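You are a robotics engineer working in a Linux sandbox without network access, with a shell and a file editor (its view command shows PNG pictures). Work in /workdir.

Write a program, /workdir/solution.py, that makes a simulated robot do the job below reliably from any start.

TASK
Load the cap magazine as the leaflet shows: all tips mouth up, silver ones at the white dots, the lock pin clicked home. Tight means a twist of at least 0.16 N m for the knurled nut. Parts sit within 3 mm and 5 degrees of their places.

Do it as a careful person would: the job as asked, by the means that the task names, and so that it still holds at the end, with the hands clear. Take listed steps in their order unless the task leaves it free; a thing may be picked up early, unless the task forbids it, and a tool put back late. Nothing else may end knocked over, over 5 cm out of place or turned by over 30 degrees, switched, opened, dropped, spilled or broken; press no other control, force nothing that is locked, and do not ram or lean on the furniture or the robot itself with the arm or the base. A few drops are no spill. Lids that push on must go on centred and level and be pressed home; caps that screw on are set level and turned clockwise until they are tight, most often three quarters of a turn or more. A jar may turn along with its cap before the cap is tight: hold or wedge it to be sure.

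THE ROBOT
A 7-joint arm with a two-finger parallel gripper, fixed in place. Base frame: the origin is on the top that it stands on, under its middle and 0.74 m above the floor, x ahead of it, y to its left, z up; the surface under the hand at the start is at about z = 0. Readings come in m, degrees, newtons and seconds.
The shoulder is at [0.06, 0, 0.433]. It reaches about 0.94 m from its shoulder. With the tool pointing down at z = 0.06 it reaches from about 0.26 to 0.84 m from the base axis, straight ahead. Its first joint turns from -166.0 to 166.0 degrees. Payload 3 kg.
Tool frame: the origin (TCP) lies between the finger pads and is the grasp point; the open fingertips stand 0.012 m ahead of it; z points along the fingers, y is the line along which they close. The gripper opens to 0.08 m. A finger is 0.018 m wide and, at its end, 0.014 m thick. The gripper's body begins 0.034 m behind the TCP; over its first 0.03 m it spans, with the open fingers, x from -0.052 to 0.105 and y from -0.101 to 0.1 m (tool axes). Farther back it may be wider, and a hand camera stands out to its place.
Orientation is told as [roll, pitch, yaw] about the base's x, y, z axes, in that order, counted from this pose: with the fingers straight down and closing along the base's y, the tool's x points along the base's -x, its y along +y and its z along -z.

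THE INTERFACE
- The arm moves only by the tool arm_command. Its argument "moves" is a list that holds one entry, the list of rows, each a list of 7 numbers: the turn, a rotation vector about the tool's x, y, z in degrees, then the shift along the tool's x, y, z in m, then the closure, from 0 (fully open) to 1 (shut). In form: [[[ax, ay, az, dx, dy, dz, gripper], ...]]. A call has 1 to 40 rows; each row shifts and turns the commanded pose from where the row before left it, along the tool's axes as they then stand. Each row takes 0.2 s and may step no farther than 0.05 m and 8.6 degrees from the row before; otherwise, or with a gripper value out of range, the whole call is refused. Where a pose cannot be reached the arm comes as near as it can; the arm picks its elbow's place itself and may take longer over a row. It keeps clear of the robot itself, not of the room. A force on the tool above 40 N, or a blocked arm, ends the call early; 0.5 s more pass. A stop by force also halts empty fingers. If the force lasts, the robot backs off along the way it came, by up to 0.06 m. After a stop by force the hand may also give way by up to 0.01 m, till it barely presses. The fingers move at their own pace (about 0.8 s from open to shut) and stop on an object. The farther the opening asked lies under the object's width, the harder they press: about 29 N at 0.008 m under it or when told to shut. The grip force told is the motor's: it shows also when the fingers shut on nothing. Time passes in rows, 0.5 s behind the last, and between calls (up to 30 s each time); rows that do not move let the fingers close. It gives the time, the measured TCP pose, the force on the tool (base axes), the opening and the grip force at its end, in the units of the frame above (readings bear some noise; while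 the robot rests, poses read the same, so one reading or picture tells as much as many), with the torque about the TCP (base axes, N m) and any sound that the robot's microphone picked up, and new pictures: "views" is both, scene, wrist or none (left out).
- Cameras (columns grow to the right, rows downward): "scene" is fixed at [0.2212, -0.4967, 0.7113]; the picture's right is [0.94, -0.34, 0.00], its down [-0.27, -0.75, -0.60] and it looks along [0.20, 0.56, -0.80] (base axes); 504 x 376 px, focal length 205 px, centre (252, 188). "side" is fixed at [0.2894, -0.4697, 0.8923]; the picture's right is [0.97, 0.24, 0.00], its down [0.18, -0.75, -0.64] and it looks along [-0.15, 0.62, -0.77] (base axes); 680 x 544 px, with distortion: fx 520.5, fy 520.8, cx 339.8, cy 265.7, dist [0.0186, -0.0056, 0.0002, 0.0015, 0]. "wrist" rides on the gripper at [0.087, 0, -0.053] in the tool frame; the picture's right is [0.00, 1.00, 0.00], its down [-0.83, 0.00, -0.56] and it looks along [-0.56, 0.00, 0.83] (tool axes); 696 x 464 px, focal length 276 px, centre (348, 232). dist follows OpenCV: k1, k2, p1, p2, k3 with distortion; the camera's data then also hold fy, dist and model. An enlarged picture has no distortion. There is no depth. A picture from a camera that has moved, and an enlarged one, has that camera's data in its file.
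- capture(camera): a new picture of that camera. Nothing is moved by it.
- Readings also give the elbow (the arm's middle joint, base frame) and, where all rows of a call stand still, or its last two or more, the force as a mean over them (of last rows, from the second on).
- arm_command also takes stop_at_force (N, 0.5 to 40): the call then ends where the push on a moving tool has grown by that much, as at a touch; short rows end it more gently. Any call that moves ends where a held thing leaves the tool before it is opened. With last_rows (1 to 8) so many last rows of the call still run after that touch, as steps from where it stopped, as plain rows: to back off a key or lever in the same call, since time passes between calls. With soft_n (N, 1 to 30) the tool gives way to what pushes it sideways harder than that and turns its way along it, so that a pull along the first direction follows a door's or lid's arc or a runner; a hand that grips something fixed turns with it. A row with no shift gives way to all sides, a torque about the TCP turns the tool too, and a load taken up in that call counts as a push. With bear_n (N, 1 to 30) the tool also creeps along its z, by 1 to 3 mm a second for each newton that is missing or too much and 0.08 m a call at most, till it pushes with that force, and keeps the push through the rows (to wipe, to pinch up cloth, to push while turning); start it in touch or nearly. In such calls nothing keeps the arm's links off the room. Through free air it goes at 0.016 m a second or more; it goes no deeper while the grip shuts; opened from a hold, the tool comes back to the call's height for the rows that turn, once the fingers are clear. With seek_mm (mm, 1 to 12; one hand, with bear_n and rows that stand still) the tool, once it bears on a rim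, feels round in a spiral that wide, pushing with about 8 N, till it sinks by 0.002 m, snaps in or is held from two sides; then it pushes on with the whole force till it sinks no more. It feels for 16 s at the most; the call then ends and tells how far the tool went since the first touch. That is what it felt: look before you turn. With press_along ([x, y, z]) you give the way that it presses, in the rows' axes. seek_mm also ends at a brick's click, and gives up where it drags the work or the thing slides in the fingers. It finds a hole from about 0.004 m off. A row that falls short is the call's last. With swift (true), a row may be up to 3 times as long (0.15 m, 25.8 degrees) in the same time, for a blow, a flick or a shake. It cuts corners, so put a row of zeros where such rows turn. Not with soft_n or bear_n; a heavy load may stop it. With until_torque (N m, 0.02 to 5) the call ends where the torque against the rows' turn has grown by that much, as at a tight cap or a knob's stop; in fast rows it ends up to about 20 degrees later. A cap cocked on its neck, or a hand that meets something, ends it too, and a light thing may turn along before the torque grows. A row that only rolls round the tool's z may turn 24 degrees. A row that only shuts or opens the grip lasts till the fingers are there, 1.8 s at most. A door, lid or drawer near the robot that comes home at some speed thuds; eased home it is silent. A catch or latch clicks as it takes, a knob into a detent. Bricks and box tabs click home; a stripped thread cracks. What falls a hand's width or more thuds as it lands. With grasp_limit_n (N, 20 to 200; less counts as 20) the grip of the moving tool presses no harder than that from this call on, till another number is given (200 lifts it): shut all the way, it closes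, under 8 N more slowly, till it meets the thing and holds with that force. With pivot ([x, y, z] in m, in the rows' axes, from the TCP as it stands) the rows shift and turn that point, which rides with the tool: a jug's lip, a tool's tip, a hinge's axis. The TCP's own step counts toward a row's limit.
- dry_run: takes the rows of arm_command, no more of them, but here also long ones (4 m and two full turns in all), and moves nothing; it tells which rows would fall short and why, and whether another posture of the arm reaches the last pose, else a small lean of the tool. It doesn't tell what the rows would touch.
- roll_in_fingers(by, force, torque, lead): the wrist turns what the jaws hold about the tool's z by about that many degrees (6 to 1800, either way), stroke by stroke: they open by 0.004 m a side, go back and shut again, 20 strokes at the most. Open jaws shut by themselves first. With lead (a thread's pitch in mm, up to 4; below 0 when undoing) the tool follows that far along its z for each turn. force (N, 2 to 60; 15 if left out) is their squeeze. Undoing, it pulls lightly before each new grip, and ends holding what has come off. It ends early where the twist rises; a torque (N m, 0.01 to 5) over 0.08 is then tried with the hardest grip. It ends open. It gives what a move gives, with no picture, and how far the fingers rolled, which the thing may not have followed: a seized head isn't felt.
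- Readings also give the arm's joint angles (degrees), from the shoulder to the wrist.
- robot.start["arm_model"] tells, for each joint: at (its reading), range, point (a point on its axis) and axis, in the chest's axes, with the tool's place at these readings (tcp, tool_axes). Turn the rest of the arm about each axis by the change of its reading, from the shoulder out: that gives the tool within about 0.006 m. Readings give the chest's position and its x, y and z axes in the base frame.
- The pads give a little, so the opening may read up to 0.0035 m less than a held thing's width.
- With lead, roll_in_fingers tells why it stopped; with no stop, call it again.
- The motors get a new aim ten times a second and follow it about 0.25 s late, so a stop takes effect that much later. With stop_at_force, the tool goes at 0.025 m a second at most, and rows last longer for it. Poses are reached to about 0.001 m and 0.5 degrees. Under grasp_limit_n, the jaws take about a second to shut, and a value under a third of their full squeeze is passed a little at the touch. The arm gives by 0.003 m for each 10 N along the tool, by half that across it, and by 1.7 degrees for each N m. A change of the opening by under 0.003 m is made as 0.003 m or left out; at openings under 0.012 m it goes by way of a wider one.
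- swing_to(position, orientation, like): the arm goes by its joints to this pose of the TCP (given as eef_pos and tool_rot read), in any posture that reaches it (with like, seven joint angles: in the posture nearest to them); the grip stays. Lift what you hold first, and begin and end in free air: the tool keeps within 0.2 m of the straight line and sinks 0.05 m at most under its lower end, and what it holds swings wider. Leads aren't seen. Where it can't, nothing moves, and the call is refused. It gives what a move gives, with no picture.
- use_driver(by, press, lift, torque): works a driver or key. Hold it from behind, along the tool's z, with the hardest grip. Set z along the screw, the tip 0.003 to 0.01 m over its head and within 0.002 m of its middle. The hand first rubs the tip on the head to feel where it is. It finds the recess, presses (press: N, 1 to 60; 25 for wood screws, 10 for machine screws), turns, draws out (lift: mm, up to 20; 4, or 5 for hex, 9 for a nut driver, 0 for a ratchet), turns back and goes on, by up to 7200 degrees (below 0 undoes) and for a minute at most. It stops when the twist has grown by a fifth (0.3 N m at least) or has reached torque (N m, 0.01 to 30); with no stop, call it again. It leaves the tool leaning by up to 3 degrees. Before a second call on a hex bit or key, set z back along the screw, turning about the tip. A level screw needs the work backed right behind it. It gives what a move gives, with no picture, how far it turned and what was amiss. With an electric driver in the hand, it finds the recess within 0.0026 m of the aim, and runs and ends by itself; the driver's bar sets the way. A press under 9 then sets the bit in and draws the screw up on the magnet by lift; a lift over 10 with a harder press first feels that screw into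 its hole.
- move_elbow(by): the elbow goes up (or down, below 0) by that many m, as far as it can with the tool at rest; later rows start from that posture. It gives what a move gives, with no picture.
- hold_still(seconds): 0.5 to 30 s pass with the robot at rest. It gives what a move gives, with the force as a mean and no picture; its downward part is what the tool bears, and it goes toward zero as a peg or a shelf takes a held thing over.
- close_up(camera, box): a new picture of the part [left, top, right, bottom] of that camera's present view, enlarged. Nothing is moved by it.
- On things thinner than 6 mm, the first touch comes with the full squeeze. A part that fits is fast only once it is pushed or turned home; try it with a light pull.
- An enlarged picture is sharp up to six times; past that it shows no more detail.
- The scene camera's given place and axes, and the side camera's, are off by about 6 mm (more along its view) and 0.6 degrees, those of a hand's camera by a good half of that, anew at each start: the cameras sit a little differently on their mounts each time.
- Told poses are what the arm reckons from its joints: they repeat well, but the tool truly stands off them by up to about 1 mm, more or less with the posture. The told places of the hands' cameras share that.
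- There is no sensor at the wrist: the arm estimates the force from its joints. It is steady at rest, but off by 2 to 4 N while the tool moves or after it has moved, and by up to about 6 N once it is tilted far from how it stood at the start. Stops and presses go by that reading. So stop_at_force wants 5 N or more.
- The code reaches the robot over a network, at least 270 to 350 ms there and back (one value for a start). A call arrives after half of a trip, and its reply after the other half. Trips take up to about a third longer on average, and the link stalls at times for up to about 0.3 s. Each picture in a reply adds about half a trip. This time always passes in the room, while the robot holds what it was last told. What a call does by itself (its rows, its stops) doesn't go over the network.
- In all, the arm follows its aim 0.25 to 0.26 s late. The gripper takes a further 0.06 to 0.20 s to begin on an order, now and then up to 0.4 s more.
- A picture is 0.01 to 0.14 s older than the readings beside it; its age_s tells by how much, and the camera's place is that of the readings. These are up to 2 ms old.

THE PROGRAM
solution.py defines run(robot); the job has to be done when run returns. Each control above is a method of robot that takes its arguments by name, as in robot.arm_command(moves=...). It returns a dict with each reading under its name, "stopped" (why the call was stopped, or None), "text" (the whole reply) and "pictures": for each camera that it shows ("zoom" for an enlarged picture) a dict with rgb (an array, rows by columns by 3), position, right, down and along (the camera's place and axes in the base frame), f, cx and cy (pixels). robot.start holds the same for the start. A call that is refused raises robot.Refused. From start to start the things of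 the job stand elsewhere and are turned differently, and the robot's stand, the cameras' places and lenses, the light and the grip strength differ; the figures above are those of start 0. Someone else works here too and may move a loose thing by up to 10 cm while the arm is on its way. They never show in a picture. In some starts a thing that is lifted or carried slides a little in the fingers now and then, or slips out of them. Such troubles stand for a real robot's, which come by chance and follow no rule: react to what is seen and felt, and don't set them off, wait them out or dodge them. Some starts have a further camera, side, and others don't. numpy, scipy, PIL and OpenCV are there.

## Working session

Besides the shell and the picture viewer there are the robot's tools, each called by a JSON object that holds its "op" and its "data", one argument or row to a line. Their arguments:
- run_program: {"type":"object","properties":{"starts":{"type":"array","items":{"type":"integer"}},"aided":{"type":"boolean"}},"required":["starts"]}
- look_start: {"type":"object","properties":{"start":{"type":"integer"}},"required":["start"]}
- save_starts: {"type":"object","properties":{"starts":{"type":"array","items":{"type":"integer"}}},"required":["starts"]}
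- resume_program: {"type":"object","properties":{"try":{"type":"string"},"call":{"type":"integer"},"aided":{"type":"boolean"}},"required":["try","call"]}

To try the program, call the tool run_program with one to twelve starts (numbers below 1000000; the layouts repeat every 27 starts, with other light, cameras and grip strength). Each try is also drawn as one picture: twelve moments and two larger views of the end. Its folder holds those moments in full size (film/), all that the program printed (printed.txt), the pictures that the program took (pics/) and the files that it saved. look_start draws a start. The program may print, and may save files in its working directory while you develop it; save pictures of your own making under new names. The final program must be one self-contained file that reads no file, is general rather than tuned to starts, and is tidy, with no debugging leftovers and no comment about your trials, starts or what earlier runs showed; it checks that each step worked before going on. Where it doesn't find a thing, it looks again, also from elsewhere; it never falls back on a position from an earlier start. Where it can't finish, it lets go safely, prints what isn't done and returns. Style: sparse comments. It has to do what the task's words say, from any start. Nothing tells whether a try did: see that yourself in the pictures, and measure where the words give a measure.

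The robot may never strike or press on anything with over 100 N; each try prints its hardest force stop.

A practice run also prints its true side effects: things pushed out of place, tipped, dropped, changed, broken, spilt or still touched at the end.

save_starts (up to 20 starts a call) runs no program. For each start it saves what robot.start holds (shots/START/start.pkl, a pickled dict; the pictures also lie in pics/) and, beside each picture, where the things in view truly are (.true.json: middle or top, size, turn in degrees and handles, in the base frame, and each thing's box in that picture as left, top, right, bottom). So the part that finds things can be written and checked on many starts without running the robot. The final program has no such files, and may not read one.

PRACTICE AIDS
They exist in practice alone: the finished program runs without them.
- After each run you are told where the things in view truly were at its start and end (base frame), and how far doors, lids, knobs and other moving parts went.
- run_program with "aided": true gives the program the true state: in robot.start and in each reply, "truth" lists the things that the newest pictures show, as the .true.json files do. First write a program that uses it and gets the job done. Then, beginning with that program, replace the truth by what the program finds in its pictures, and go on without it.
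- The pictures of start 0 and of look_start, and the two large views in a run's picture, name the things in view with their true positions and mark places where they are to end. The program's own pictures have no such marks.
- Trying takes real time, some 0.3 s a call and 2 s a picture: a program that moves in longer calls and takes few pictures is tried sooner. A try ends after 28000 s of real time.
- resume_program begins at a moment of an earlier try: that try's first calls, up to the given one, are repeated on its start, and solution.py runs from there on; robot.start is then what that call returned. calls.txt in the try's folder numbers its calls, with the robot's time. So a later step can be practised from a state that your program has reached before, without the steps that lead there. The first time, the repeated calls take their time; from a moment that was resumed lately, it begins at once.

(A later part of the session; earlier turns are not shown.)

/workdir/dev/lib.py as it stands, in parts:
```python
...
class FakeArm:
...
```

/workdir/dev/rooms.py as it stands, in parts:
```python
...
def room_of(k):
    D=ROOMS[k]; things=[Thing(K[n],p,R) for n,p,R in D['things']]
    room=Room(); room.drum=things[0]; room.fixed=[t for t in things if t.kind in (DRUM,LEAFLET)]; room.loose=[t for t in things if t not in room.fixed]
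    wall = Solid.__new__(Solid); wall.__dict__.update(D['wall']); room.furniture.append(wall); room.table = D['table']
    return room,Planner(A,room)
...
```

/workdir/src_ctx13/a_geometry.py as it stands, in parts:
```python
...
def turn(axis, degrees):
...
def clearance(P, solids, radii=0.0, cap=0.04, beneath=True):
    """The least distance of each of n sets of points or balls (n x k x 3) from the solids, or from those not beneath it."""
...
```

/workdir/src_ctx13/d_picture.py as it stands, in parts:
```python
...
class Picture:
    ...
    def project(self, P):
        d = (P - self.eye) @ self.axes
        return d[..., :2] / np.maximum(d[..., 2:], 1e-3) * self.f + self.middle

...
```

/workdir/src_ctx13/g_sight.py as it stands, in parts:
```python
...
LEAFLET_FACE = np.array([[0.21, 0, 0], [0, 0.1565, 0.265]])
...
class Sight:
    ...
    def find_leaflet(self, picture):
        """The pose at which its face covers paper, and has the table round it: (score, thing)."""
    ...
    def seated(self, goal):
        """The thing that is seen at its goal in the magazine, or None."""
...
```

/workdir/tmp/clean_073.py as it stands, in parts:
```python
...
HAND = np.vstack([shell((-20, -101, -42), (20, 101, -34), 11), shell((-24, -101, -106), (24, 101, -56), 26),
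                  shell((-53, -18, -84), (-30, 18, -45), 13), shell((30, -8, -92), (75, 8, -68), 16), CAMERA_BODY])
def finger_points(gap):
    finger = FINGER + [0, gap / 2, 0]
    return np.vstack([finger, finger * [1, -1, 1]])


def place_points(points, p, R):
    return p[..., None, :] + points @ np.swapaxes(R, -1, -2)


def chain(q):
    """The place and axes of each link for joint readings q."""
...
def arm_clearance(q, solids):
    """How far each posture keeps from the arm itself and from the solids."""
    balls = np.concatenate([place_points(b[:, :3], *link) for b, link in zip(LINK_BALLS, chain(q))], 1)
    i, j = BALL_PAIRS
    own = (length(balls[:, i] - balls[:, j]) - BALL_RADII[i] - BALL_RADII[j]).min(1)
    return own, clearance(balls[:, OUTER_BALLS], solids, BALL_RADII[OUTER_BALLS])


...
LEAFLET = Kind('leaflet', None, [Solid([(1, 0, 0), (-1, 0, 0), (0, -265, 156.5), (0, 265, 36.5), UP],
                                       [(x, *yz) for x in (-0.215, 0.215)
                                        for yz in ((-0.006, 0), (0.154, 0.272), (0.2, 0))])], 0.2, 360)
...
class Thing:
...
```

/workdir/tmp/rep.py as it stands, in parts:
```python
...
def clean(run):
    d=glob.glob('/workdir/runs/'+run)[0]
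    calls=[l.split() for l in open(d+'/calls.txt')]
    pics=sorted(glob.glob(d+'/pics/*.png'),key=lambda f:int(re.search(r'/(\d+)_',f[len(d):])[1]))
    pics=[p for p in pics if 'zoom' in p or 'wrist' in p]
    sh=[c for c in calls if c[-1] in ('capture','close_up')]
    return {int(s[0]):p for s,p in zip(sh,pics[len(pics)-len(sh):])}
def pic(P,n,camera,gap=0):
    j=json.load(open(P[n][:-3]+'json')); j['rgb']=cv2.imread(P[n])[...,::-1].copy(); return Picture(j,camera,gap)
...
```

```bash
cd /workdir && cat src/c_arm.py; grep -n -i -B2 -A22 "def find_leaflet" src/g_sight.py; grep -n -i "leaflet" src/*.py
```

```text
# ---------------------------------------------------------------- moving

THREAD_PITCH = 1.25
TIGHT = 0.24


class Arm:
    """Keeps the readings and the commanded pose (aim, axes), from which all rows are counted."""

    def __init__(self, robot):
        self.robot, self.clicked = robot, False
        self.take(robot.start)
        self.aim, self.axes = self.p, self.R
        self.closure = float(np.clip(1 - self.gap / FULL_GAP, 0, 1))

    def take(self, reply):
        self.p = np.array(reply['eef_pos'], float)
        self.R = Rotation.from_euler('xyz', reply['tool_rot'], degrees=True).as_matrix() @ DOWNWARD
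        self.q = np.array(reply['joint angles'], float)
        self.gap, self.twist = reply['finger_gap'], reply['wrist_torque'][2]
        self.stopped = reply['stopped']
        self.text = reply['text']
        for sound in re.findall(r'\b(snap|click|pop)\b', self.text):
            self.clicked = sound != 'pop'

    def rows(self, way, step):
        poses, rows = [(self.aim, self.axes)], []
        for goal, axes in way:
            p, R = poses[-1]
            vector = Rotation.from_matrix(R.T @ axes).as_rotvec()
            n = int(max(1, np.ceil(length(goal - p) / step), np.ceil(np.degrees(length(vector)) / 6)))
            for i in range(1, n + 1):
                shift = poses[-1][1].T @ (goal - p) / n
                rows.append([*np.degrees(vector / n).tolist(), *shift.tolist(), self.closure])
                poses.append((p + (goal - p) * i / n, R @ spin(vector * i / n)))
        return poses, rows

    def follow(self, way, step=0.012, **options):
        """Straight moves through poses; False if the arm was stopped."""
        poses, rows = self.rows(way, step)
        for first in range(0, len(rows), 40):
            self.take(self.robot.arm_command(moves=[rows[first:first + 40]], **options))
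            if self.stopped:
                row = re.search(r'row (\d+)', self.stopped)
                k = min(first + (int(row[1]) if row else 1), len(rows))
                (start, _), (end, self.axes) = poses[k - 1], poses[k]
                self.aim = start + unit(end - start) * ((self.p - start) @ unit(end - start))
                if 'measured' in self.stopped or length(self.aim - self.p) > 0.003 or rotation_between(self.axes, self.R) > 1.5:
                    self.aim, self.axes = self.p, self.R
                return False
        self.aim, self.axes = poses[-1]
        return True

    def move(self, p, R=None, step=0.012, **options):
        return self.follow([(p, self.axes if R is None else R)], step, **options)

    def feel(self, p, force=7):
        """Moves on to p, slowly at the last, until it touches something; True if it got there."""
        for _ in range(4):
            before, way = self.p, p - self.aim
            stops = [(p - left * unit(way), self.axes) for left in (0.004, 0.003, 0.002, 0.001) if left < length(way)]
            if self.follow([*stops, (p, self.axes)], 0.004, stop_at_force=force):
                return length(self.p - p) < 0.008
            if length(self.p - before) < 0.001:
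                break
        return False

    def seek(self, force, width):
        """Bears down and feels round for a hole."""
        self.take(self.robot.arm_command(moves=[[[0] * 6 + [self.closure]] * 3], bear_n=force, seek_mm=width,
                                         press_along=(self.R.T @ -UP).tolist()))
        self.aim, self.axes = self.p, self.R

    def roll(self, degrees):
        """Turns what is between the fingers along a thread, stroke by stroke; True if it ran against the twist."""
        self.take(self.robot.roll_in_fingers(by=degrees, force=20, torque=0.32, lead=np.copysign(THREAD_PITCH, degrees).item()))
        self.aim, self.axes, self.closure = self.p, self.R, float(np.clip(1 - self.gap / FULL_GAP, 0, 1))
        return 'torque asked' in self.text

    def holds_twist(self):
        """Turns the grip clockwise by steps. The twist is read as what opening takes away, which leaves out the joints' friction."""
        gap = self.gap
        if self.q[6] > 50:
            self.move(self.aim, self.axes @ turn(2, -65))
        for _ in range(7):
            self.set_gap(0)
            self.move(self.aim, self.axes @ turn(2, 8))
            self.rest()
            loaded = self.twist
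            self.set_gap(gap)
            self.rest()
            if loaded - self.twist > TIGHT:
                return True
        return False

    def reaches(self, way):
        return 'would fall short' not in self.robot.dry_run(moves=[self.rows(way, 0.02)[1]])['text']

    def settle(self, p, R):
        """Takes out the small errors that friction leaves."""
        self.move(p, R)
        for _ in range(3):
            self.rest()
            if apart(p, self.p) < 0.0003 and rotation_between(R, self.R) < 0.4:
                break
            self.move(self.aim + p - self.p, R @ self.R.T @ self.axes)

    def swing(self, q, splits=2):
        """A straight joint move, in parts if it is long or refused."""
        start = self.q
        if abs(q - start).max() < 100:
            p, R = chain(q)[-1]
            angles = Rotation.from_matrix(R @ DOWNWARD).as_euler('xyz', degrees=True)
            try:
                self.take(self.robot.swing_to(position=p.tolist(), orientation=angles.tolist(), like=q.tolist()))
                self.aim, self.axes = (self.p, self.R) if self.stopped else (p, R)
                return not self.stopped
            except self.robot.Refused:
                if not splits:
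                    return self.follow(list(zip(*chain(np.linspace(start, q, 7)[1:])[-1])), 0.03) and length(self.p - p) < 0.01
                splits -= 1
        return self.swing((start + q) / 2, splits) and self.swing(q, splits)

    def set_gap(self, gap):
        closure = float(np.clip(1 - gap / FULL_GAP, 0, 1))
        if closure != self.closure:
            self.closure = closure
            if not self.move(self.aim):
                self.move(self.aim)

    def rest(self):
        self.take(self.robot.hold_still(seconds=0.5))


92-        return slab(1, 2, 0, 2, (edge[k] + 1, 0)).placed(0 * UP, turn(2, bearing(normals[k])))
93-
94:    def find_leaflet(self, picture):
95-        """The pose at which its face covers paper, and has the table round it: (score, thing)."""
96-        bright, warm, _ = np.moveaxis(picture.colours, 2, 0)
97-        paper = np.where((bright > 0) & (warm > 0.3), 1.0, np.where(picture.odd, -0.2, -1.0))
98-        rim = [(x, 0) for x in np.linspace(-1, 1, 15)] + [(x, y) for x in (-1, 1) for y in np.linspace(0.05, 1, 10)]
99-        inward = np.array([(-x * (abs(x) == 1) / 0.21, (y == 0) / 0.308) for x, y in rim])
100-        drum = self.room.drum
101-        best = (-1, drum.p + 0.2 * drum.R[:, 1], drum.yaw)
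102-        for reach, step, span, pace in ((0.4, 0.012, 48, 4), (0.018, 0.003, 5, 1)):
103-            field = cv2.GaussianBlur((paper * picture.clear).astype(np.float32), (0, 0), 0.4 * step * picture.scale(drum.p))
104-            places, found = grid(best[1], reach, step), []
105-            for yaw in best[2] + np.arange(-span, span + 1, pace):
106-                inner, outer = (picture.sample(field, picture.project(
107-                    places[:, None] + (rim + side * (0.003 + 0.7 * step) * inward) @ LEAFLET_FACE @ turn(2, yaw).T)) for side in (1, -1))
108-                score = np.minimum(inner, -outer).clip(0).mean(1) + 0.3 * inner.mean(1)
109-                found.append((score.max(), places[score.argmax()], yaw))
110-            best = max(found, key=lambda f: f[0])
111-        return best[0], Thing(LEAFLET, best[1], turn(2, best[2]))
112-
113-    def calibrate(self, views):
114-        """Fits the camera's offset and the drum's pose to views (picture, tool p, tool R); gives how many served."""
115-        drum, camera = self.room.drum, self.camera
116-        camera.at = np.mean([(picture.told_at - p) @ R for picture, p, R in views], 0)
src/f_kinds.py:64:LEAFLET = Kind('leaflet', None, [Solid([(1, 0, 0), (-1, 0, 0), (0, -265, 156.5), (0, 265, 36.5), UP],
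src/g_sight.py:5:LEAFLET_FACE = np.array([[0.21, 0, 0], [0, 0.1565, 0.265]])
src/g_sight.py:94:    def find_leaflet(self, picture):
src/g_sight.py:107:                    places[:, None] + (rim + side * (0.003 + 0.7 * step) * inward) @ LEAFLET_FACE @ turn(2, yaw).T)) for side in (1, -1))
src/g_sight.py:111:        return best[0], Thing(LEAFLET, best[1], turn(2, best[2]))
src/g_sight.py:186:        room, leaflet = self.room, self.room.seated(LEAFLET)
src/g_sight.py:191:        if leaflet:
src/g_sight.py:192:            x, y, _ = (thing.middle - leaflet.p) @ leaflet.R
src/g_sight.py:194:                leaflet.p = leaflet.p + (y + 0.011) * leaflet.R[:, 1]
src/g_sight.py:227:        solids = [s for t in room.fixed + room.loose if t.kind not in (CLUTTER, LEAFLET) for s in t.solids
src/i_job.py:31:        """Finds the drum, the wall and the leaflet."""
src/i_job.py:54:        score, leaflet = max(sight.find_leaflet(first), sight.find_leaflet(picture), key=lambda f: f[0])
src/i_job.py:56:            room.fixed.append(leaflet)
src/i_job.py:130:        room, drum, leaflet = self.room, self.room.drum, self.room.seated(LEAFLET)
src/i_job.py:139:        if leaflet:
src/i_job.py:140:            places += [(leaflet.p + leaflet.R @ (x, -0.02, 0.012), 0.06) for x in np.linspace(-0.2, 0.2, 5)]
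```

```bash
cd /workdir && sed -n 180,215p src/g_sight.py; sed -n 60,70p src/f_kinds.py; grep -n "class Room" -A75 src/*.py | cut -d- -f3- | head -110
```

```text
            return length(place_points(marks, t.p, t.R) - place_points(marks, thing.p, thing.R)).min() < 0.012

        return any(same(t) for t in self.room.loose + self.room.fixed if t.kind.shape is thing.kind.shape)

    def add(self, thing):
        """Enters a thing unless it is known already; what was only roughly known there gives way to it."""
        room, leaflet = self.room, self.room.seated(LEAFLET)
        if self.knows(thing):
            return
        room.loose = [t for t in room.loose if t.kind is not CLUTTER or apart(t.p, thing.middle) > thing.kind.extent + 0.012]
        room.loose.append(thing)
        if leaflet:
            x, y, _ = (thing.middle - leaflet.p) @ leaflet.R
            if abs(x) < 0.2 and abs(y) < 0.011:
                leaflet.p = leaflet.p + (y + 0.011) * leaflet.R[:, 1]

    def identify(self, spot, radius):
        """The thing on the table that makes a patch of that radius, or None."""
        picture = self.picture(spot, 1.8 * radius + 0.025)
        kinds = [k for k in (WHEEL, SILVER, COVER, NUT, PIN, *BLOCKS)
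                 if (0.012 if k is COVER else 0.4 * k.radius) < radius < 1.6 * k.radius + 0.005
                 and (k.shape is TIP or not any(t.kind is k for t in self.room.loose + self.room.fixed))]
        found = []
        for kind in kinds:
            reach = 0.012 + 0.4 * abs(kind.radius - radius) + 0.02 * (kind is LONG_BLOCK)
            for rest in kind.rests:
                quality, thing = self.fit(picture, kind, spot, reach, *rest)
                if quality > SURE and self.named(picture, thing):
                    found.append((quality + 2 * min(kind.extent, 0.07) + 0.1 * (rest is kind.rests[0]), thing))
        return max(found, key=lambda f: f[0])[1] if found else None

    def hide_seated_tips(self, *pictures):
        for picture, tip in itertools.product(pictures, [t for t in self.room.fixed if t.kind.shape is TIP]):
            picture.paint(picture.clear, column(0.0095, WHEEL_TOP, MOUTH_AT + 0.001).corners + tip.p, 0)

    def tip_on_wheel(self, wheel):
                    [slab(0.037, 0.037, 0, 0.015)], 0.038, 90, middle=0.015)
PIN_BLOCK = Kind('pin block', Shape(rectangle(20, 20, 21, 10, 5), holes(3.6, 21, 10, [(0, 0)])),
                 [slab(0.02, 0.02, 0, 0.021)], 0.022, 90, middle=0.021)
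CLUTTER = Kind('something', None, [column(0.015, 0, 0.028)], 0.015, 0)
LEAFLET = Kind('leaflet', None, [Solid([(1, 0, 0), (-1, 0, 0), (0, -265, 156.5), (0, 265, 36.5), UP],
                                       [(x, *yz) for x in (-0.215, 0.215)
                                        for yz in ((-0.006, 0), (0.154, 0.272), (0.2, 0))])], 0.2, 360)
BLOCKS = LONG_BLOCK, SQUARE_BLOCK, PIN_BLOCK
WANTED = {WHEEL: 1, SILVER: 4, COPPER: 6, COVER: 1, NUT: 1, PIN: 1}


src/f_kinds.py:98:class Room:
    """What is known to be where."""

    def __init__(self):
        self.furniture = [*STAND, TABLE]
        self.drum, self.fixed, self.loose = None, [], []
        self.table, self.unconfirmed = None, []

    def solids(self, *but):
        return self.furniture + [s for t in self.fixed + self.loose if t not in but for s in t.solids]

    def all(self, *kinds):
        return [t for t in self.loose if t.kind in kinds]

    def seated(self, kind):
        return next((t for t in self.fixed if t.kind is kind), None)

    def floor(self, p, below, *but):
        """The height of the highest top at p that lies lower than below."""
        return max(s.high[2] for s in self.solids(*but)
                   if s is TABLE or (s.high[2] < below and s.distance(at_height(p, s.high[2] - 0.001)[None])[0] < 0))

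    def on_drum(self, thing):
        return thing.middle[2] > 0.028 and apart(thing.middle, self.drum.p) < 0.075

    def misses_at(self, p, reach):
        """How often a thing that was believed near p was not found there from close by."""
        return sum(length(p - at) < reach for at in self.unconfirmed)

    def missing(self):
        return [k for k, n in WANTED.items() if sum(t.kind is k for t in self.fixed + self.loose) < n]
```

{"op": "resume_program", "data": {
  "try": "073_start185",
  "call": 899,
  "aided": true
}}

```text
start 185: the program ran to its end; ended at 1495 s after 1 calls; force stops 0; side effects: none; picture: runs/077_start185/film.png
truly, at the start (base frame, m): pocket wheel middle [0.408, 0.085, 0.013], turned 37.0 degrees; copper tip middle [0.21, 0.102, 0.012], turned -151.0 degrees; copper tip middle [0.151, 0.247, 0.012], turned 165.0 degrees; copper tip middle [0.295, 0.034, 0.012], turned 119.0 degrees; copper tip middle [0.14, 0.366, 0.016], turned 16.0 degrees; copper tip middle [0.168, 0.415, 0.016], turned 16.0 degrees; copper tip middle [0.129, 0.404, 0.016], turned 16.0 degrees; silver tip middle [0.844, 0.236, 0.012], turned -82.0 degrees; silver tip middle [0.805, 0.347, 0.016], turned -6.0 degrees; silver tip middle [0.771, 0.27, 0.012], turned 15.0 degrees; silver tip middle [0.81, 0.386, 0.016], turned -6.0 degrees; drum cover middle [0.614, 0.104, 0.009], turned -54.0 degrees; knurled nut middle [0.529, 0.436, 0.008], turned -53.0 degrees; lock pin middle [0.455, 0.427, 0.008], turned -43.0 degrees; leaflet middle [0.449, 0.591, 0.133], turned 2.0 degrees; copper tip block middle [0.159, 0.371, 0.008], turned 16.0 degrees
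truly, at the end (base frame, m): pocket wheel middle [0.5, 0.275, 0.039], turned 1.0 degrees; copper tip middle [0.528, 0.238, 0.038], turned -162.0 degrees; copper tip middle [0.338, 0.237, 0.012], turned -110.0 degrees; copper tip middle [0.473, 0.236, 0.038], turned -43.0 degrees; copper tip middle [0.528, 0.313, 0.038], turned -5.0 degrees; copper tip middle [0.5, 0.322, 0.038], turned 46.0 degrees; copper tip middle [0.456, 0.26, 0.038], turned 36.0 degrees; silver tip middle [0.472, 0.313, 0.038], turned -111.0 degrees; silver tip middle [0.545, 0.29, 0.038], turned 13.0 degrees; silver tip middle [0.501, 0.228, 0.038], turned 34.0 degrees; drum cover middle [0.514, 0.275, 0.06], turned 0.0 degrees; knurled nut middle [0.5, 0.275, 0.077], turned -66.0 degrees; lock pin middle [0.226, 0.533, 0.007], turned -68.0 degrees; copper tip block middle [0.159, 0.371, 0.008], turned 16.0 degrees; leaflet middle [0.449, 0.591, 0.133], turned 2.0 degrees
{'stopped': None, 'time_s': 1493.9, 'eef_pos': [0.0961, 0.5452, 0.1153], 'tool_rot': [4.0, -31.0, 37.9], 'wrist_force': [-3.6, 0.6, -0.6], 'mean force': [-3.6, 0.64, -0.57], 'wrist_torque': [0.14, -0.19, -0.26], 'finger_gap': 0.0, 'grasp_force': 17.6, 'joint angles': [134.3, 49.7, -30.2, 124.3, 80.4, -6.7, -4.1], 'elbow': [-0.1109, 0.2352, 0.5831], "joints allow a turn about the tool's z of": [30.0, -350.0], 'chest position': [-0.0, -0.0002, 0.433], 'chest axes': [[1.0, 0.0, 0.0], [0.0, 1.0, 0.0], [0.0, 0.0, 1.0]]}
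{'name': 'lock pin', 'centre': [0.226, 0.533, 0.007], 'size': [0.016, 0.016, 0.039], 'yaw': -68.0, 'tilt': 78, 'foot_top_z': [-0.006, 0.021]}
{'name': 'leaflet', 'centre': [0.449, 0.591, 0.133], 'size': [0.42, 0.193, 0.265], 'yaw': 2.0, 'tilt': 0, 'foot_top_z': [0.0, 0.265]}
```

{"op": "resume_program", "data": {
  "try": "073_start185",
  "call": 900,
  "aided": true
}}

```text
start 185: the program ran to its end; ended at 1498 s after 1 calls; force stops 0; side effects: none; picture: runs/078_start185/film.png
truly, at the start (base frame, m): pocket wheel middle [0.408, 0.085, 0.013], turned 37.0 degrees; copper tip middle [0.21, 0.102, 0.012], turned -151.0 degrees; copper tip middle [0.151, 0.247, 0.012], turned 165.0 degrees; copper tip middle [0.295, 0.034, 0.012], turned 119.0 degrees; copper tip middle [0.14, 0.366, 0.016], turned 16.0 degrees; copper tip middle [0.168, 0.415, 0.016], turned 16.0 degrees; copper tip middle [0.129, 0.404, 0.016], turned 16.0 degrees; silver tip middle [0.844, 0.236, 0.012], turned -82.0 degrees; silver tip middle [0.805, 0.347, 0.016], turned -6.0 degrees; silver tip middle [0.771, 0.27, 0.012], turned 15.0 degrees; silver tip middle [0.81, 0.386, 0.016], turned -6.0 degrees; drum cover middle [0.614, 0.104, 0.009], turned -54.0 degrees; knurled nut middle [0.529, 0.436, 0.008], turned -53.0 degrees; lock pin middle [0.455, 0.427, 0.008], turned -43.0 degrees; leaflet middle [0.449, 0.591, 0.133], turned 2.0 degrees; copper tip block middle [0.159, 0.371, 0.008], turned 16.0 degrees
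truly, at the end (base frame, m): pocket wheel middle [0.5, 0.275, 0.039], turned 1.0 degrees; copper tip middle [0.528, 0.238, 0.038], turned -162.0 degrees; copper tip middle [0.338, 0.237, 0.012], turned -110.0 degrees; copper tip middle [0.473, 0.236, 0.038], turned -43.0 degrees; copper tip middle [0.528, 0.313, 0.038], turned -5.0 degrees; copper tip middle [0.5, 0.322, 0.038], turned 46.0 degrees; copper tip middle [0.456, 0.26, 0.038], turned 36.0 degrees; silver tip middle [0.472, 0.313, 0.038], turned -111.0 degrees; silver tip middle [0.455, 0.289, 0.038], turned -16.0 degrees; silver tip middle [0.545, 0.29, 0.038], turned 13.0 degrees; silver tip middle [0.501, 0.228, 0.038], turned 34.0 degrees; drum cover middle [0.514, 0.275, 0.06], turned 0.0 degrees; knurled nut middle [0.5, 0.275, 0.077], turned -66.0 degrees; lock pin middle [0.229, 0.533, 0.008], turned -65.0 degrees; pin block middle [0.67, 0.36, 0.011], turned 0.0 degrees; leaflet middle [0.571, 0.581, 0.133], turned 6.0 degrees
{'stopped': None, 'time_s': 1497.6, 'eef_pos': [0.5, 0.3346, 0.1709], 'tool_rot': [0.0, 21.8, 89.9], 'wrist_force': [-1.2, 1.5, -2.0], 'wrist_torque': [-0.12, 0.01, 0.01], 'finger_gap': 0.0, 'grasp_force': 17.3, 'joint angles': [44.6, 31.4, -3.5, 114.2, -18.6, 50.8, -34.6], 'elbow': [0.2308, 0.1611, 0.6601], 'chest position': [-0.0, -0.0002, 0.433], 'chest axes': [[1.0, -0.0001, 0.0], [0.0001, 1.0, 0.0], [0.0, 0.0, 1.0]]}
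{'name': 'lock pin', 'centre': [0.229, 0.533, 0.008], 'size': [0.016, 0.016, 0.039], 'yaw': -65.0, 'tilt': 90, 'foot_top_z': [-0.001, 0.017]}
{'name': 'pin block', 'centre': [0.67, 0.36, 0.011], 'size': [0.04, 0.04, 0.021], 'yaw': 0.0, 'tilt': 0, 'foot_top_z': [0.0, 0.021]}
{'name': 'leaflet', 'centre': [0.571, 0.581, 0.133], 'size': [0.42, 0.193, 0.265], 'yaw': 6.0, 'tilt': 0, 'foot_top_z': [0.0, 0.265]}
```

```bash
cd /workdir && cat > tmp/lf1.py <<'E'
import sys; sys.path.insert(0,'tmp')
from clean_073 import *
a=np.array([134.3,49.7,-30.2,124.3,80.4,-6.7,-4.1]); b=np.array([44.6,31.4,-3.5,114.2,-18.6,50.8,-34.6])
# true leaflet: middle (0.449,0.591), yaw 2; foot is 0.0965 in front
R=turn(2,2.0); L=Thing(LEAFLET,np.array([0.449,0.591,0])-0.0965*R[:,1],R)
q=np.linspace(a,b,21)
p,Rr=chain(q)[-1]
own,room=arm_clearance(q,L.solids)
pts=np.vstack([HAND,finger_points(0)])
hc=clearance(place_points(pts,p,Rr),L.solids)
for i in range(len(q)): print(i,np.round(p[i],3),round(room[i],3),round(hc[i],3))
print(L.p)
E
python3 tmp/lf1.py; cat src/a_geometry.py | sed -n 60,150p; ls tmp/rep*.py; sed -n 1,40p tmp/rep.py
```

```text
0 [0.095 0.545 0.115] 0.04 0.04
1 [0.108 0.55  0.108] 0.04 0.04
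2 [0.122 0.555 0.102] 0.04 0.04
3 [0.136 0.557 0.097] 0.04 0.04
4 [0.15  0.559 0.093] 0.04 0.031
5 [0.166 0.559 0.091] 0.04 0.02
6 [0.182 0.557 0.09 ] 0.022 0.012
7 [0.199 0.554 0.09 ] 0.017 -0.004
8 [0.218 0.55  0.091] 0.018 -0.015
9 [0.237 0.543 0.093] 0.022 -0.019
10 [0.257 0.535 0.096] 0.024 -0.02
11 [0.278 0.525 0.1  ] 0.018 -0.011
12 [0.301 0.513 0.105] 0.032 -0.0
13 [0.324 0.499 0.111] 0.04 0.013
14 [0.348 0.482 0.117] 0.04 0.029
15 [0.372 0.464 0.124] 0.04 0.04
16 [0.398 0.443 0.132] 0.04 0.04
17 [0.423 0.419 0.14 ] 0.04 0.04
18 [0.449 0.393 0.149] 0.04 0.04
19 [0.474 0.365 0.16 ] 0.04 0.04
20 [0.5   0.335 0.171] 0.04 0.04
[0.4523678  0.49455879 0.        ]
def bearing(v):
    return np.degrees(np.arctan2(v[..., 1], v[..., 0]))


def wrap(degrees, period=360):
    return (degrees + period / 2) % period - period / 2


def length(v):
    return np.linalg.norm(v, axis=-1)


def unit(v):
    return v / np.maximum(length(v), 1e-12)[..., None]


def apart(a, b):
    return length(np.asarray(a)[..., :2] - np.asarray(b)[..., :2])


def at_height(p, z):
    return np.array([p[0], p[1], z])


def angle_between(a, b):
    return np.degrees(np.arccos(np.clip((unit(a) * unit(b)).sum(-1), -1, 1)))


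def rotation_between(A, B):
    return np.degrees(np.arccos(np.clip(((A * B).sum((-1, -2)) - 1) / 2, -1, 1)))


def swivel(a, b):
    """The least rotation that takes direction a to direction b."""
    return spin(unit(np.cross(a, b)) * np.radians(angle_between(a, b)))


def leans(*angles):
    """No turn, and leans by these angles to eight sides."""
    return spin([0 * UP] + [np.radians(a) * h for a in angles for h in heading(np.arange(0, 360, 45))])


class Solid:
    """A convex obstacle, given by its outward planes and its corners."""

    def __init__(self, normals, corners):
        self.normals, self.corners = unit(np.array(normals, np.float32)), np.array(corners, float)
        self.offsets = (self.normals @ self.corners.T).max(1).astype(np.float32)
        self.low, self.high = self.corners.min(0), self.corners.max(0)

    def distance(self, P):
        return (self.normals @ P.T - self.offsets[:, None]).max(0)

    def placed(self, p, R):
        return Solid(self.normals @ R.T, p + self.corners @ R.T)


def prism(outline, normals, bottom, top):
    return Solid([*normals, UP, -UP], [at_height(c, z) for c in outline for z in (bottom, top)])


def column(r, bottom, top, at=(0, 0)):
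    around = heading(np.arange(0, 360, 22.5))
    return prism(at_height(at, 0) + r * around, around, bottom, top)


def slab(x, y, bottom, top, at=(0, 0)):
    outline = [(at[0] + i * x, at[1] + j * y) for i in (-1, 1) for j in (-1, 1)]
    return prism(outline, heading(np.arange(0, 360, 90.0)), bottom, top)


def clearance(P, solids, radii=0.0, cap=0.04, beneath=True):
    """The least distance of each of n sets of points or balls (n x k x 3) from the solids, or from those not beneath it."""
    out, Q = np.full(len(P), cap), np.ascontiguousarray(np.moveaxis(P, 2, 0), np.float32)
    low, high = Q.min(2) - cap - np.max(radii), Q.max(2) + cap + np.max(radii)
    if not beneath:
        low[2] += cap - 0.0005
    bounds = np.reshape([(s.low, s.high) for s in solids], (-1, 2, 3, 1))
    near = ((low < bounds[:, 1]) & (high > bounds[:, 0])).all(1)
    for k in np.nonzero(near.any(1))[0]:
        d = solids[k].distance(Q[:, near[k]].reshape(3, -1).T).reshape(-1, P.shape[1]) - radii
        out[near[k]] = np.minimum(out[near[k]], d.min(1))
    return out


tmp/rep.py
tmp/rep2.py
tmp/rep3.py
tmp/rep4.py
tmp/rep5.py
tmp/rep6.py
tmp/rep7.py
exec(open('/workdir/dev/rooms.py').read())
import re,json
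def clean(run):
    d=glob.glob('/workdir/runs/'+run)[0]
    calls=[l.split() for l in open(d+'/calls.txt')]
    pics=sorted(glob.glob(d+'/pics/*.png'),key=lambda f:int(re.search(r'/(\d+)_',f[len(d):])[1]))
    pics=[p for p in pics if 'zoom' in p or 'wrist' in p]
    sh=[c for c in calls if c[-1] in ('capture','close_up')]
    return {int(s[0]):p for s,p in zip(sh,pics[len(pics)-len(sh):])}
def pic(P,n,camera,gap=0):
    j=json.load(open(P[n][:-3]+'json')); j['rgb']=cv2.imread(P[n])[...,::-1].copy(); return Picture(j,camera,gap)
if __name__=='__main__':
    P=clean('066_start169'); room,pl=room_of(169%27); S=Sight(FakeArm(),room)
    print(room.drum.p,room.drum.yaw)
    for n in sorted(P):
        if n<50 or 440<n<540 or 1535<n<1590:
            p=pic(P,n,S.camera); c=p.ground(p.size/2.,0.035); print(n,round(p.f),p.eye.round(3),(c-room.drum.p).round(3)[:2]) if apart(c,room.drum.p)<0.09 else None
```

```bash
cd /workdir && cat dev/rooms.py; sed -n 1,93p src/g_sight.py; sed -n 215,330p src/g_sight.py
```

```text
exec(open('/workdir/dev/lib.py').read())
K = {k.name: k for k in (DRUM, LEAFLET, CLUTTER, *BLOCKS, *WANTED)}
ROOMS={}
for f in sorted(glob.glob('/workdir/runs/0[3-9]*_start*/room.pkl')):
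    try: D=pickle.load(open(f,'rb'))
    except Exception: continue
    if len(D['things'])>15 and 'table' in D: ROOMS[int(f.split('start')[1].split('/')[0])%27]=D
class A: q=np.array([0,0,0,150,0,30,0.]); p=np.array([.4,0,.2])
def room_of(k):
    D=ROOMS[k]; things=[Thing(K[n],p,R) for n,p,R in D['things']]
    room=Room(); room.drum=things[0]; room.fixed=[t for t in things if t.kind in (DRUM,LEAFLET)]; room.loose=[t for t in things if t not in room.fixed]
    wall = Solid.__new__(Solid); wall.__dict__.update(D['wall']); room.furniture.append(wall); room.table = D['table']
    return room,Planner(A,room)
def lying(kind,xy,yaw):
    R=turn(2,yaw)@LYING; return Thing(kind,at_height(xy,0.008)-R@kind.middle,R)
def say(a): return 'NONE' if not a else f'yaw{bearing(a.R[:,1])-90:.0f} tilt{np.degrees(np.arcsin(a.R[2,0])):.0f} cost{a.cost:.0f} p{(a.p*1000).round(1)} gap{a.gap*1000:.0f}'
# ---------------------------------------------------------------- finding things

SURE = 0.48
OFFSET_SPREAD = np.array([0.004, 0.004, 0.006, 0.006, 0.006, 0.006])
LEAFLET_FACE = np.array([[0.21, 0, 0], [0, 0.1565, 0.265]])
ALL_WAYS = np.vstack([turn(2, np.linspace(0, 360, round(1 + 19 * np.sin(np.radians(pitch))), endpoint=False)) @ turn(1, pitch)
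                      for pitch in range(0, 181, 18)])


def end_on(held):
    """1 if the camera looks along a held thing's axis, 0 if it looks across it."""
    return abs(unit(PAD - CAMERA_AT) @ held.R[:, 2])


class Sight:
    def __init__(self, arm, room):
        self.arm, self.room, self.camera = arm, room, Camera(arm.robot.start['pictures']['wrist'])

    def picture(self, p=None, radius=None):
        """A new picture, enlarged to that radius round p if one is given."""
        arm, camera = self.arm, self.camera
        if p is None:
            return Picture(arm.robot.capture(camera='wrist')['pictures']['wrist'], camera, arm.gap)
        d = ((p - arm.p) @ arm.R - camera.at) @ camera.axes - camera.offset[:3]
        focal = camera.f / max(d[2], 0.02)
        half = camera.size / 2 * np.clip(2 * radius * focal / camera.size[1], 1 / 6, 1)
        middle = np.clip(d[:2] * focal + camera.size / 2, half, camera.size - half)
        box = [int(round(x)) for x in (*middle - half, *middle + half)]
        return Picture(arm.robot.close_up(camera='wrist', box=box)['pictures']['zoom'], camera, arm.gap)

    def fit(self, picture, kind, around, reach, axes=UPRIGHT, height=0.0, play=180):
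        """The best pose near a place, with the origin at that height and these axes turned about the vertical: (quality, thing)."""
        step = np.clip(max(kind.radius / 12, reach / 12), 0.001, 0.004)
        period = kind.period if abs(axes[2, 2]) > 0.99 else 360
        span, pace = min(period / 2, play), min(np.degrees(1.4 * step / kind.extent), 8)
        turns = turn(2, np.arange(-(span // pace), span // pace + 1) * pace) @ axes
        centres = grid(at_height(around, height + (axes @ kind.middle)[2]), reach, step)
        _, p, R = match(picture, kind.shape, centres, turns, step, kind.middle)
        freedom = PLANAR if period else SLIDING
        _, p, R = refine([picture], kind.shape, p, R, freedom, (1.3 * step, 0.7 * step))
        if kind is WHEEL and span > 18:
            _, p, R = match(picture, kind.shape, p[None], R @ turn(2, POCKETS - 18), 0.001)
        quality, p, R = refine([picture], kind.shape, p, R, freedom, (0.001, 0.0007))
        return quality, Thing(kind, p, R)

    def tint(self, picture, thing):
        """Its middling brightness, its warmth where it is warmest and its middling greenness."""
        mask = np.zeros(picture.rgb.shape[:2], np.uint8)
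        body = thing.solids[0].corners
        picture.paint(mask, 0.8 * body + 0.2 * body.mean(0), 1)
        shown = mask * picture.clear > 0
        return np.diag(np.percentile(picture.colours[shown], (50, 75, 50), 0)) if shown.any() else np.full(3, np.nan)

    def metal(self, picture, tip):
        """Silver looks warmer near the drum, whose orange it mirrors."""
        limit = np.interp(apart(tip.p, self.room.drum.p), (0.06, 0.13), (1.1, 0.78))
        return COPPER if self.tint(picture, tip)[1] > limit else SILVER

    def named(self, picture, thing):
        """Whether its colour suits its kind; a tip gets the kind of its metal."""
        bright, warm, green = self.tint(picture, thing)
        if thing.kind.shape is TIP:
            thing.kind = self.metal(picture, thing)
            return green > -0.35 if thing.kind is COPPER else bright > -0.9
        if thing.kind is PIN:
            return warm > 0.75 and green < -0.3
        return warm < 0.75 and (bright > -0.4 if thing.kind is COVER else bright < 0)

    def find_drum(self, picture):
        cell = 0.003
        g = np.arange(-0.6, 0.6, cell)
        places = at_height(picture.eye, 0.032) + np.stack([*np.meshgrid(g, g), np.zeros((len(g), len(g)))], -1)
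        warm = picture.sample((picture.colours[..., 1] > 0.75).astype(np.float32), picture.project(places))
        r = length(np.stack(np.meshgrid(*[np.arange(-32, 33) * cell] * 2), -1))
        inside, outside = r < 0.064, (r > 0.08) & (r < 0.096)
        score = cv2.filter2D(warm, -1, inside / inside.sum() - outside / outside.sum())
        for _ in range(3):
            spot = places.reshape(-1, 3)[score.argmax()]
            quality, drum = self.fit(self.picture(spot, 0.14), DRUM, spot, 0.018)
            if quality > 0.42:
                return drum
            score[apart(places, spot) < 0.06] = -1
        return None

    def find_wall(self, picture):
        """The wall stands along the table's edge behind the drum."""
        normals = heading(self.room.drum.yaw + 90 + np.arange(-15, 15.1, 0.5))
        depth = picture.ground(picture.table.astype(float), 0.0) @ normals.T
        edge = np.percentile(depth, 99.5, 0)
        inside = ((picture.table > 4) & (picture.table < picture.size - 4)).all(1)
        k = ((abs(depth[inside] - edge) < 0.005).sum(0) - 2 * abs(np.arange(len(normals)) - 30)).argmax()
        return slab(1, 2, 0, 2, (edge[k] + 1, 0)).placed(0 * UP, turn(2, bearing(normals[k])))

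    def tip_on_wheel(self, wheel):
        """A tip that lies flat on the wheel, or None."""
        drift, picture = self.drift(wheel), self.picture(wheel.middle, 0.07)
        self.hide_seated_tips(picture)
        quality, tip = max((self.fit(picture, SILVER, wheel.p + 0.032 * way, 0.015, LYING, wheel.p[2] + WHEEL_TOP + 0.008)
                            for way in heading(np.arange(0, 360, 45))), key=lambda f: f[0])
        sure = quality > 0.6 and self.room.misses_at(tip.middle, 0.006) < 2 and self.named(picture, tip)
        return tip.moved(-at_height(drift, 0), UPRIGHT) if sure else None

    def locate(self, pictures, kind, around, reach):
        """A thing that may lie any way and on anything, from pictures taken from several sides; None if there is none."""
        room = self.room
        solids = [s for t in room.fixed + room.loose if t.kind not in (CLUTTER, LEAFLET) for s in t.solids
                  if s.distance(at_height(around, s.high[2])[None])[0] < reach]
        top = max([0] + [s.high[2] for s in solids])
        self.hide_seated_tips(*pictures)
        step, turns = 0.002, ALL_WAYS
        if kind.period:
            _, level = max((self.fit(pictures[0], kind, around, reach, UPRIGHT, z) for z in np.arange(0, top + 0.02, 0.012)),
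                           key=lambda f: f[0])
            step, turns, solids = 0.003, np.vstack([leans(7, 14, 21) @ turn(2, yaw) @ level.R for yaw in (-3, 0, 3)]), []
            around, reach = level.middle, 0.015
        places = np.vstack([grid(at_height(around, z), reach, step) for z in np.arange(0.004, top + 0.028, step)])
        places = places[clearance(places[:, None], solids) > 0.002]
        scores, axes = match_in_space(pictures, kind, places, turns, step)
        found = []
        for _ in range(4):
            k = scores.argmax()
            near, starts = length(places - places[k]) < 0.007, [(places[k], axes[k])]
            if not kind.period:
                second, crosswise = match_in_space(pictures, kind, places[near], turns[abs(turns[:, :, 2] @ axes[k][:, 2]) < 0.8], step)
                starts.append((places[near][second.argmax()], crosswise[second.argmax()]))
                starts += [(middle, R @ turn(1, 180)) for middle, R in starts]
            for middle, R in starts:
                _, p, R = refine(pictures, kind.shape, middle - R @ kind.middle, R, ANY_WAY, (1.6 * step, step, 0.0015, 0.001))
                quality = np.mean([refine([picture], kind.shape, p, R, SLIDING, (0.001, 0.0007))[0] for picture in pictures])
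                thing, lowest = Thing(kind, p, R), p[2] + (kind.corners @ R[2]).min()
                possible = lowest > -0.004 and clearance(thing.middle[None, None], solids)[0] > 0.005 - 0.008 * abs(R[2, 2])
                fresh = not self.knows(thing) and room.misses_at(thing.middle, 0.006) < 2
                if quality > 0.55 and possible and fresh and self.named(pictures[0], thing):
                    found.append((quality, thing))
            scores[near] = -1
        return self.rested(pictures[0], max(found, key=lambda f: f[0])[1]) if found else None

    def rested(self, picture, thing):
        """The thing measured anew as lying flat on the top under it, if it nearly does."""
        floor, axis = self.room.floor(thing.middle, thing.middle[2] + 0.001), thing.R[:, 2]
        for axes, height in thing.kind.rests:
            flat = swivel(axis, UP if axes is UPRIGHT else axis * [1, 1, 0])
            if rotation_between(flat, UPRIGHT) < (2.5 if thing.kind.period else 7) and abs(thing.p[2] - floor - height) < 0.004:
                return self.fit(picture, thing.kind, thing.middle, 0.004, flat @ thing.R, floor + height, 4)[1]
        return thing

    def scan_block(self, block):
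        """Adds the tips that stand in a block and gives their solids."""
        if apart(block.p, self.arm.p + self.arm.R @ CAMERA_AT) > 0.3:
            return []
        picture, solids = self.picture(block.middle, 0.075), []
        for hole in HOLES[block.kind.name]:
            tip = self.tip_at(picture, block.p + block.R @ np.array([*hole, 4]) / 1000)
            if tip:
                self.add(tip)
                solids += tip.solids
        return solids

    def tip_at(self, picture, p):
        """The tip that stands in a dark hole at p, if there is one; its rim is brighter than what lies round it."""
        quality, tip = self.fit(picture, SUNK_TIP, p, 0.003, UPRIGHT, p[2])
        circles = tip.p + MOUTH_AT * UP + np.multiply.outer([0.007, 0.0095], heading(np.arange(0, 360, 10)))
        rim, around = np.median(picture.sample(picture.colours, picture.project(circles)), 1)
        if quality > SURE and rim[0] > around[0] - 0.2 and rim[1] < 2:
            return Thing(self.metal(picture, tip), tip.p, tip.R)
        return None

    def confirm(self, thing):
        """The thing as it is seen from close by, or None if it is not about there."""
        picture = self.picture(thing.middle, thing.kind.extent + 0.016)
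        quality, seen = self.fit(picture, thing.kind, thing.middle, 0.009, thing.R, thing.p[2], 12)
        sure = quality > (0.4 if thing.kind is NUT else SURE)
        return seen if sure and self.named(picture, seen) and seen.kind is thing.kind else None

    def seated(self, goal):
        """The thing that is seen at its goal in the magazine, or None."""
        if goal.kind is NUT:
            return None if self.nut_height(goal.p) is None else goal
        picture = self.picture(goal.middle, goal.kind.extent + 0.016)
        if goal.kind.shape is TIP:
            return self.tip_at(picture, goal.p)
        kind = SUNK_PIN if goal.kind is PIN else goal.kind
        _, seen = self.fit(picture, kind, goal.middle, 0.004, goal.R, goal.p[2], 12)
        quality, p, _ = refine([picture], kind.shape, seen.p, seen.R, LEVEL if kind.period else SHIFTING, (0.0015, 0.001, 0.0007))
        return Thing(goal.kind, at_height(seen.p, goal.p[2]), seen.R) if quality > 0.55 and length(p - goal.p) < 0.004 else None

    def nut_height(self, seat):
        """How far the nut stands above its seat on the stud, or None if it is not there."""
        picture = self.picture(seat + 0.014 * UP, 0.04)
        _, p, R = match(picture, NUT.shape, seat + np.outer(np.arange(-0.003, 0.014, 0.0005), UP), [UPRIGHT], 0.001)
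        quality, p, R = refine([picture], NUT.shape, p, R, SHIFTING * [0.1, 0.1, 1, 0, 0, 0], (0.0015, 0.001, 0.0007))
        there = p[2] > seat[2] - 0.008 and quality > (0.35 if self.named(picture, Thing(NUT, p, R)) else 0.55)
        return p[2] - seat[2] if there else None

    def drift(self, thing):
        """How far a part of the magazine appears from its place in this posture; notes how it has turned in its play."""
        kind = thing.kind
        picture = self.picture(thing.middle, kind.extent + 0.01)
        _, seen = self.fit(picture, kind, thing.middle, 0.004, self.room.drum.R, thing.p[2], 0 if kind is DRUM else 12)
        quality, p, R = refine([picture], kind.shape, seen.p, seen.R, LEVEL, (0.002, 0.0015, 0.001, 0.0007))
        if quality < SURE or apart(p, thing.p) > 0.003 or length(p - thing.p) > 0.006:
            return 0 * UP
        if kind is not DRUM and quality > 0.55:
            thing.R = R
        return np.clip(p - thing.p, -0.0015, 0.0015)

    def hold(self, held):
        """How a thing sits in the fingers now (in the tool's axes), or None if it can't be made out."""
        kind, arm = held.kind, self.arm
```

```bash
cd /workdir && cat > tmp/lf2.py <<'E'
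__name__='x'
exec(open('/workdir/tmp/rep.py').read())
P=clean('073_start185'); room,pl=room_of(185%27); S=Sight(FakeArm(),room)
print(room.drum.p,room.drum.yaw, room.seated(LEAFLET).p, room.seated(LEAFLET).yaw)
T=[]
for n in (4,8):
    p=pic(P,n,S.camera); sc,L=S.find_leaflet(p); print(n,sc,L.p,L.yaw)
    im=p.rgb[...,::-1].copy()
    c=p.project(L.p+np.array([(-1,0),(1,0),(1,1),(-1,1)])@LEAFLET_FACE@L.R.T)
    cv2.polylines(im,[c.astype(np.int32)],True,(0,255,0),1); T.append(im)
cv2.imwrite('tmp/o.png',np.hstack(T))
E
python3 tmp/lf2.py; sed -n 330,420p src/g_sight.py
```

```text
[0.4998 0.2753 0.    ] -0.011448350113250252 [0.4447 0.4969 0.    ] 1.9191605430325582
4 0.8457041 [0.4519 0.4963 0.    ] 1.98855164988675
8 0.84624076 [0.4489 0.4963 0.    ] 1.98855164988675
        kind, arm = held.kind, self.arm
        picture = self.picture(arm.p + arm.R @ held.middle, 1.3 * kind.extent + 0.012)
        expected = held.moved(picture.tool_p, picture.tool_R)
        x, y, z = picture.tool_R.T
        ray = picture.tool_R @ unit(PAD - CAMERA_AT)
        freedom = ANY_WAY if kind.period else np.array([[*0.002 * z, 0, 0, 0], [*0.00015 * ray, 0, 0, 0], [*0.0003 * y, 0, 0, 0],
                                                        [0, 0, 0, *0.03 * y]])
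        pivot = (PAD - held.p) @ held.R
        pitches = np.arange(-10, 11) * 1.5 if kind.period else np.arange(-10, 11) * 4 if end_on(held) < 0.9 else [0]
        turns = [spin(np.radians(pitch) * y) @ expected.R @ turn(2, yaw)
                 for pitch in pitches for yaw in ((-6, -3, 0, 3, 6) if kind.period else (0,))]
        places = grid(picture.tool_p + picture.tool_R @ PAD, 0.011, 0.001, np.array([x * bool(kind.period), z]))
        found = []
        for bonus, (p, R) in ((0.04, (expected.p, expected.R)), (0, match(picture, kind.shape, places, turns, 0.0012, pivot)[1:])):
            quality, p, R = refine([picture], kind.shape, p, R, freedom, (0.002, 0.0012, 0.0008, 0.0006))
            found.append((quality + bonus, Thing(kind, p, R)))
        quality, seen = max(found, key=lambda f: f[0])
        return seen.seen_from(picture.tool_p, picture.tool_R) if quality > 0.4 else None
```

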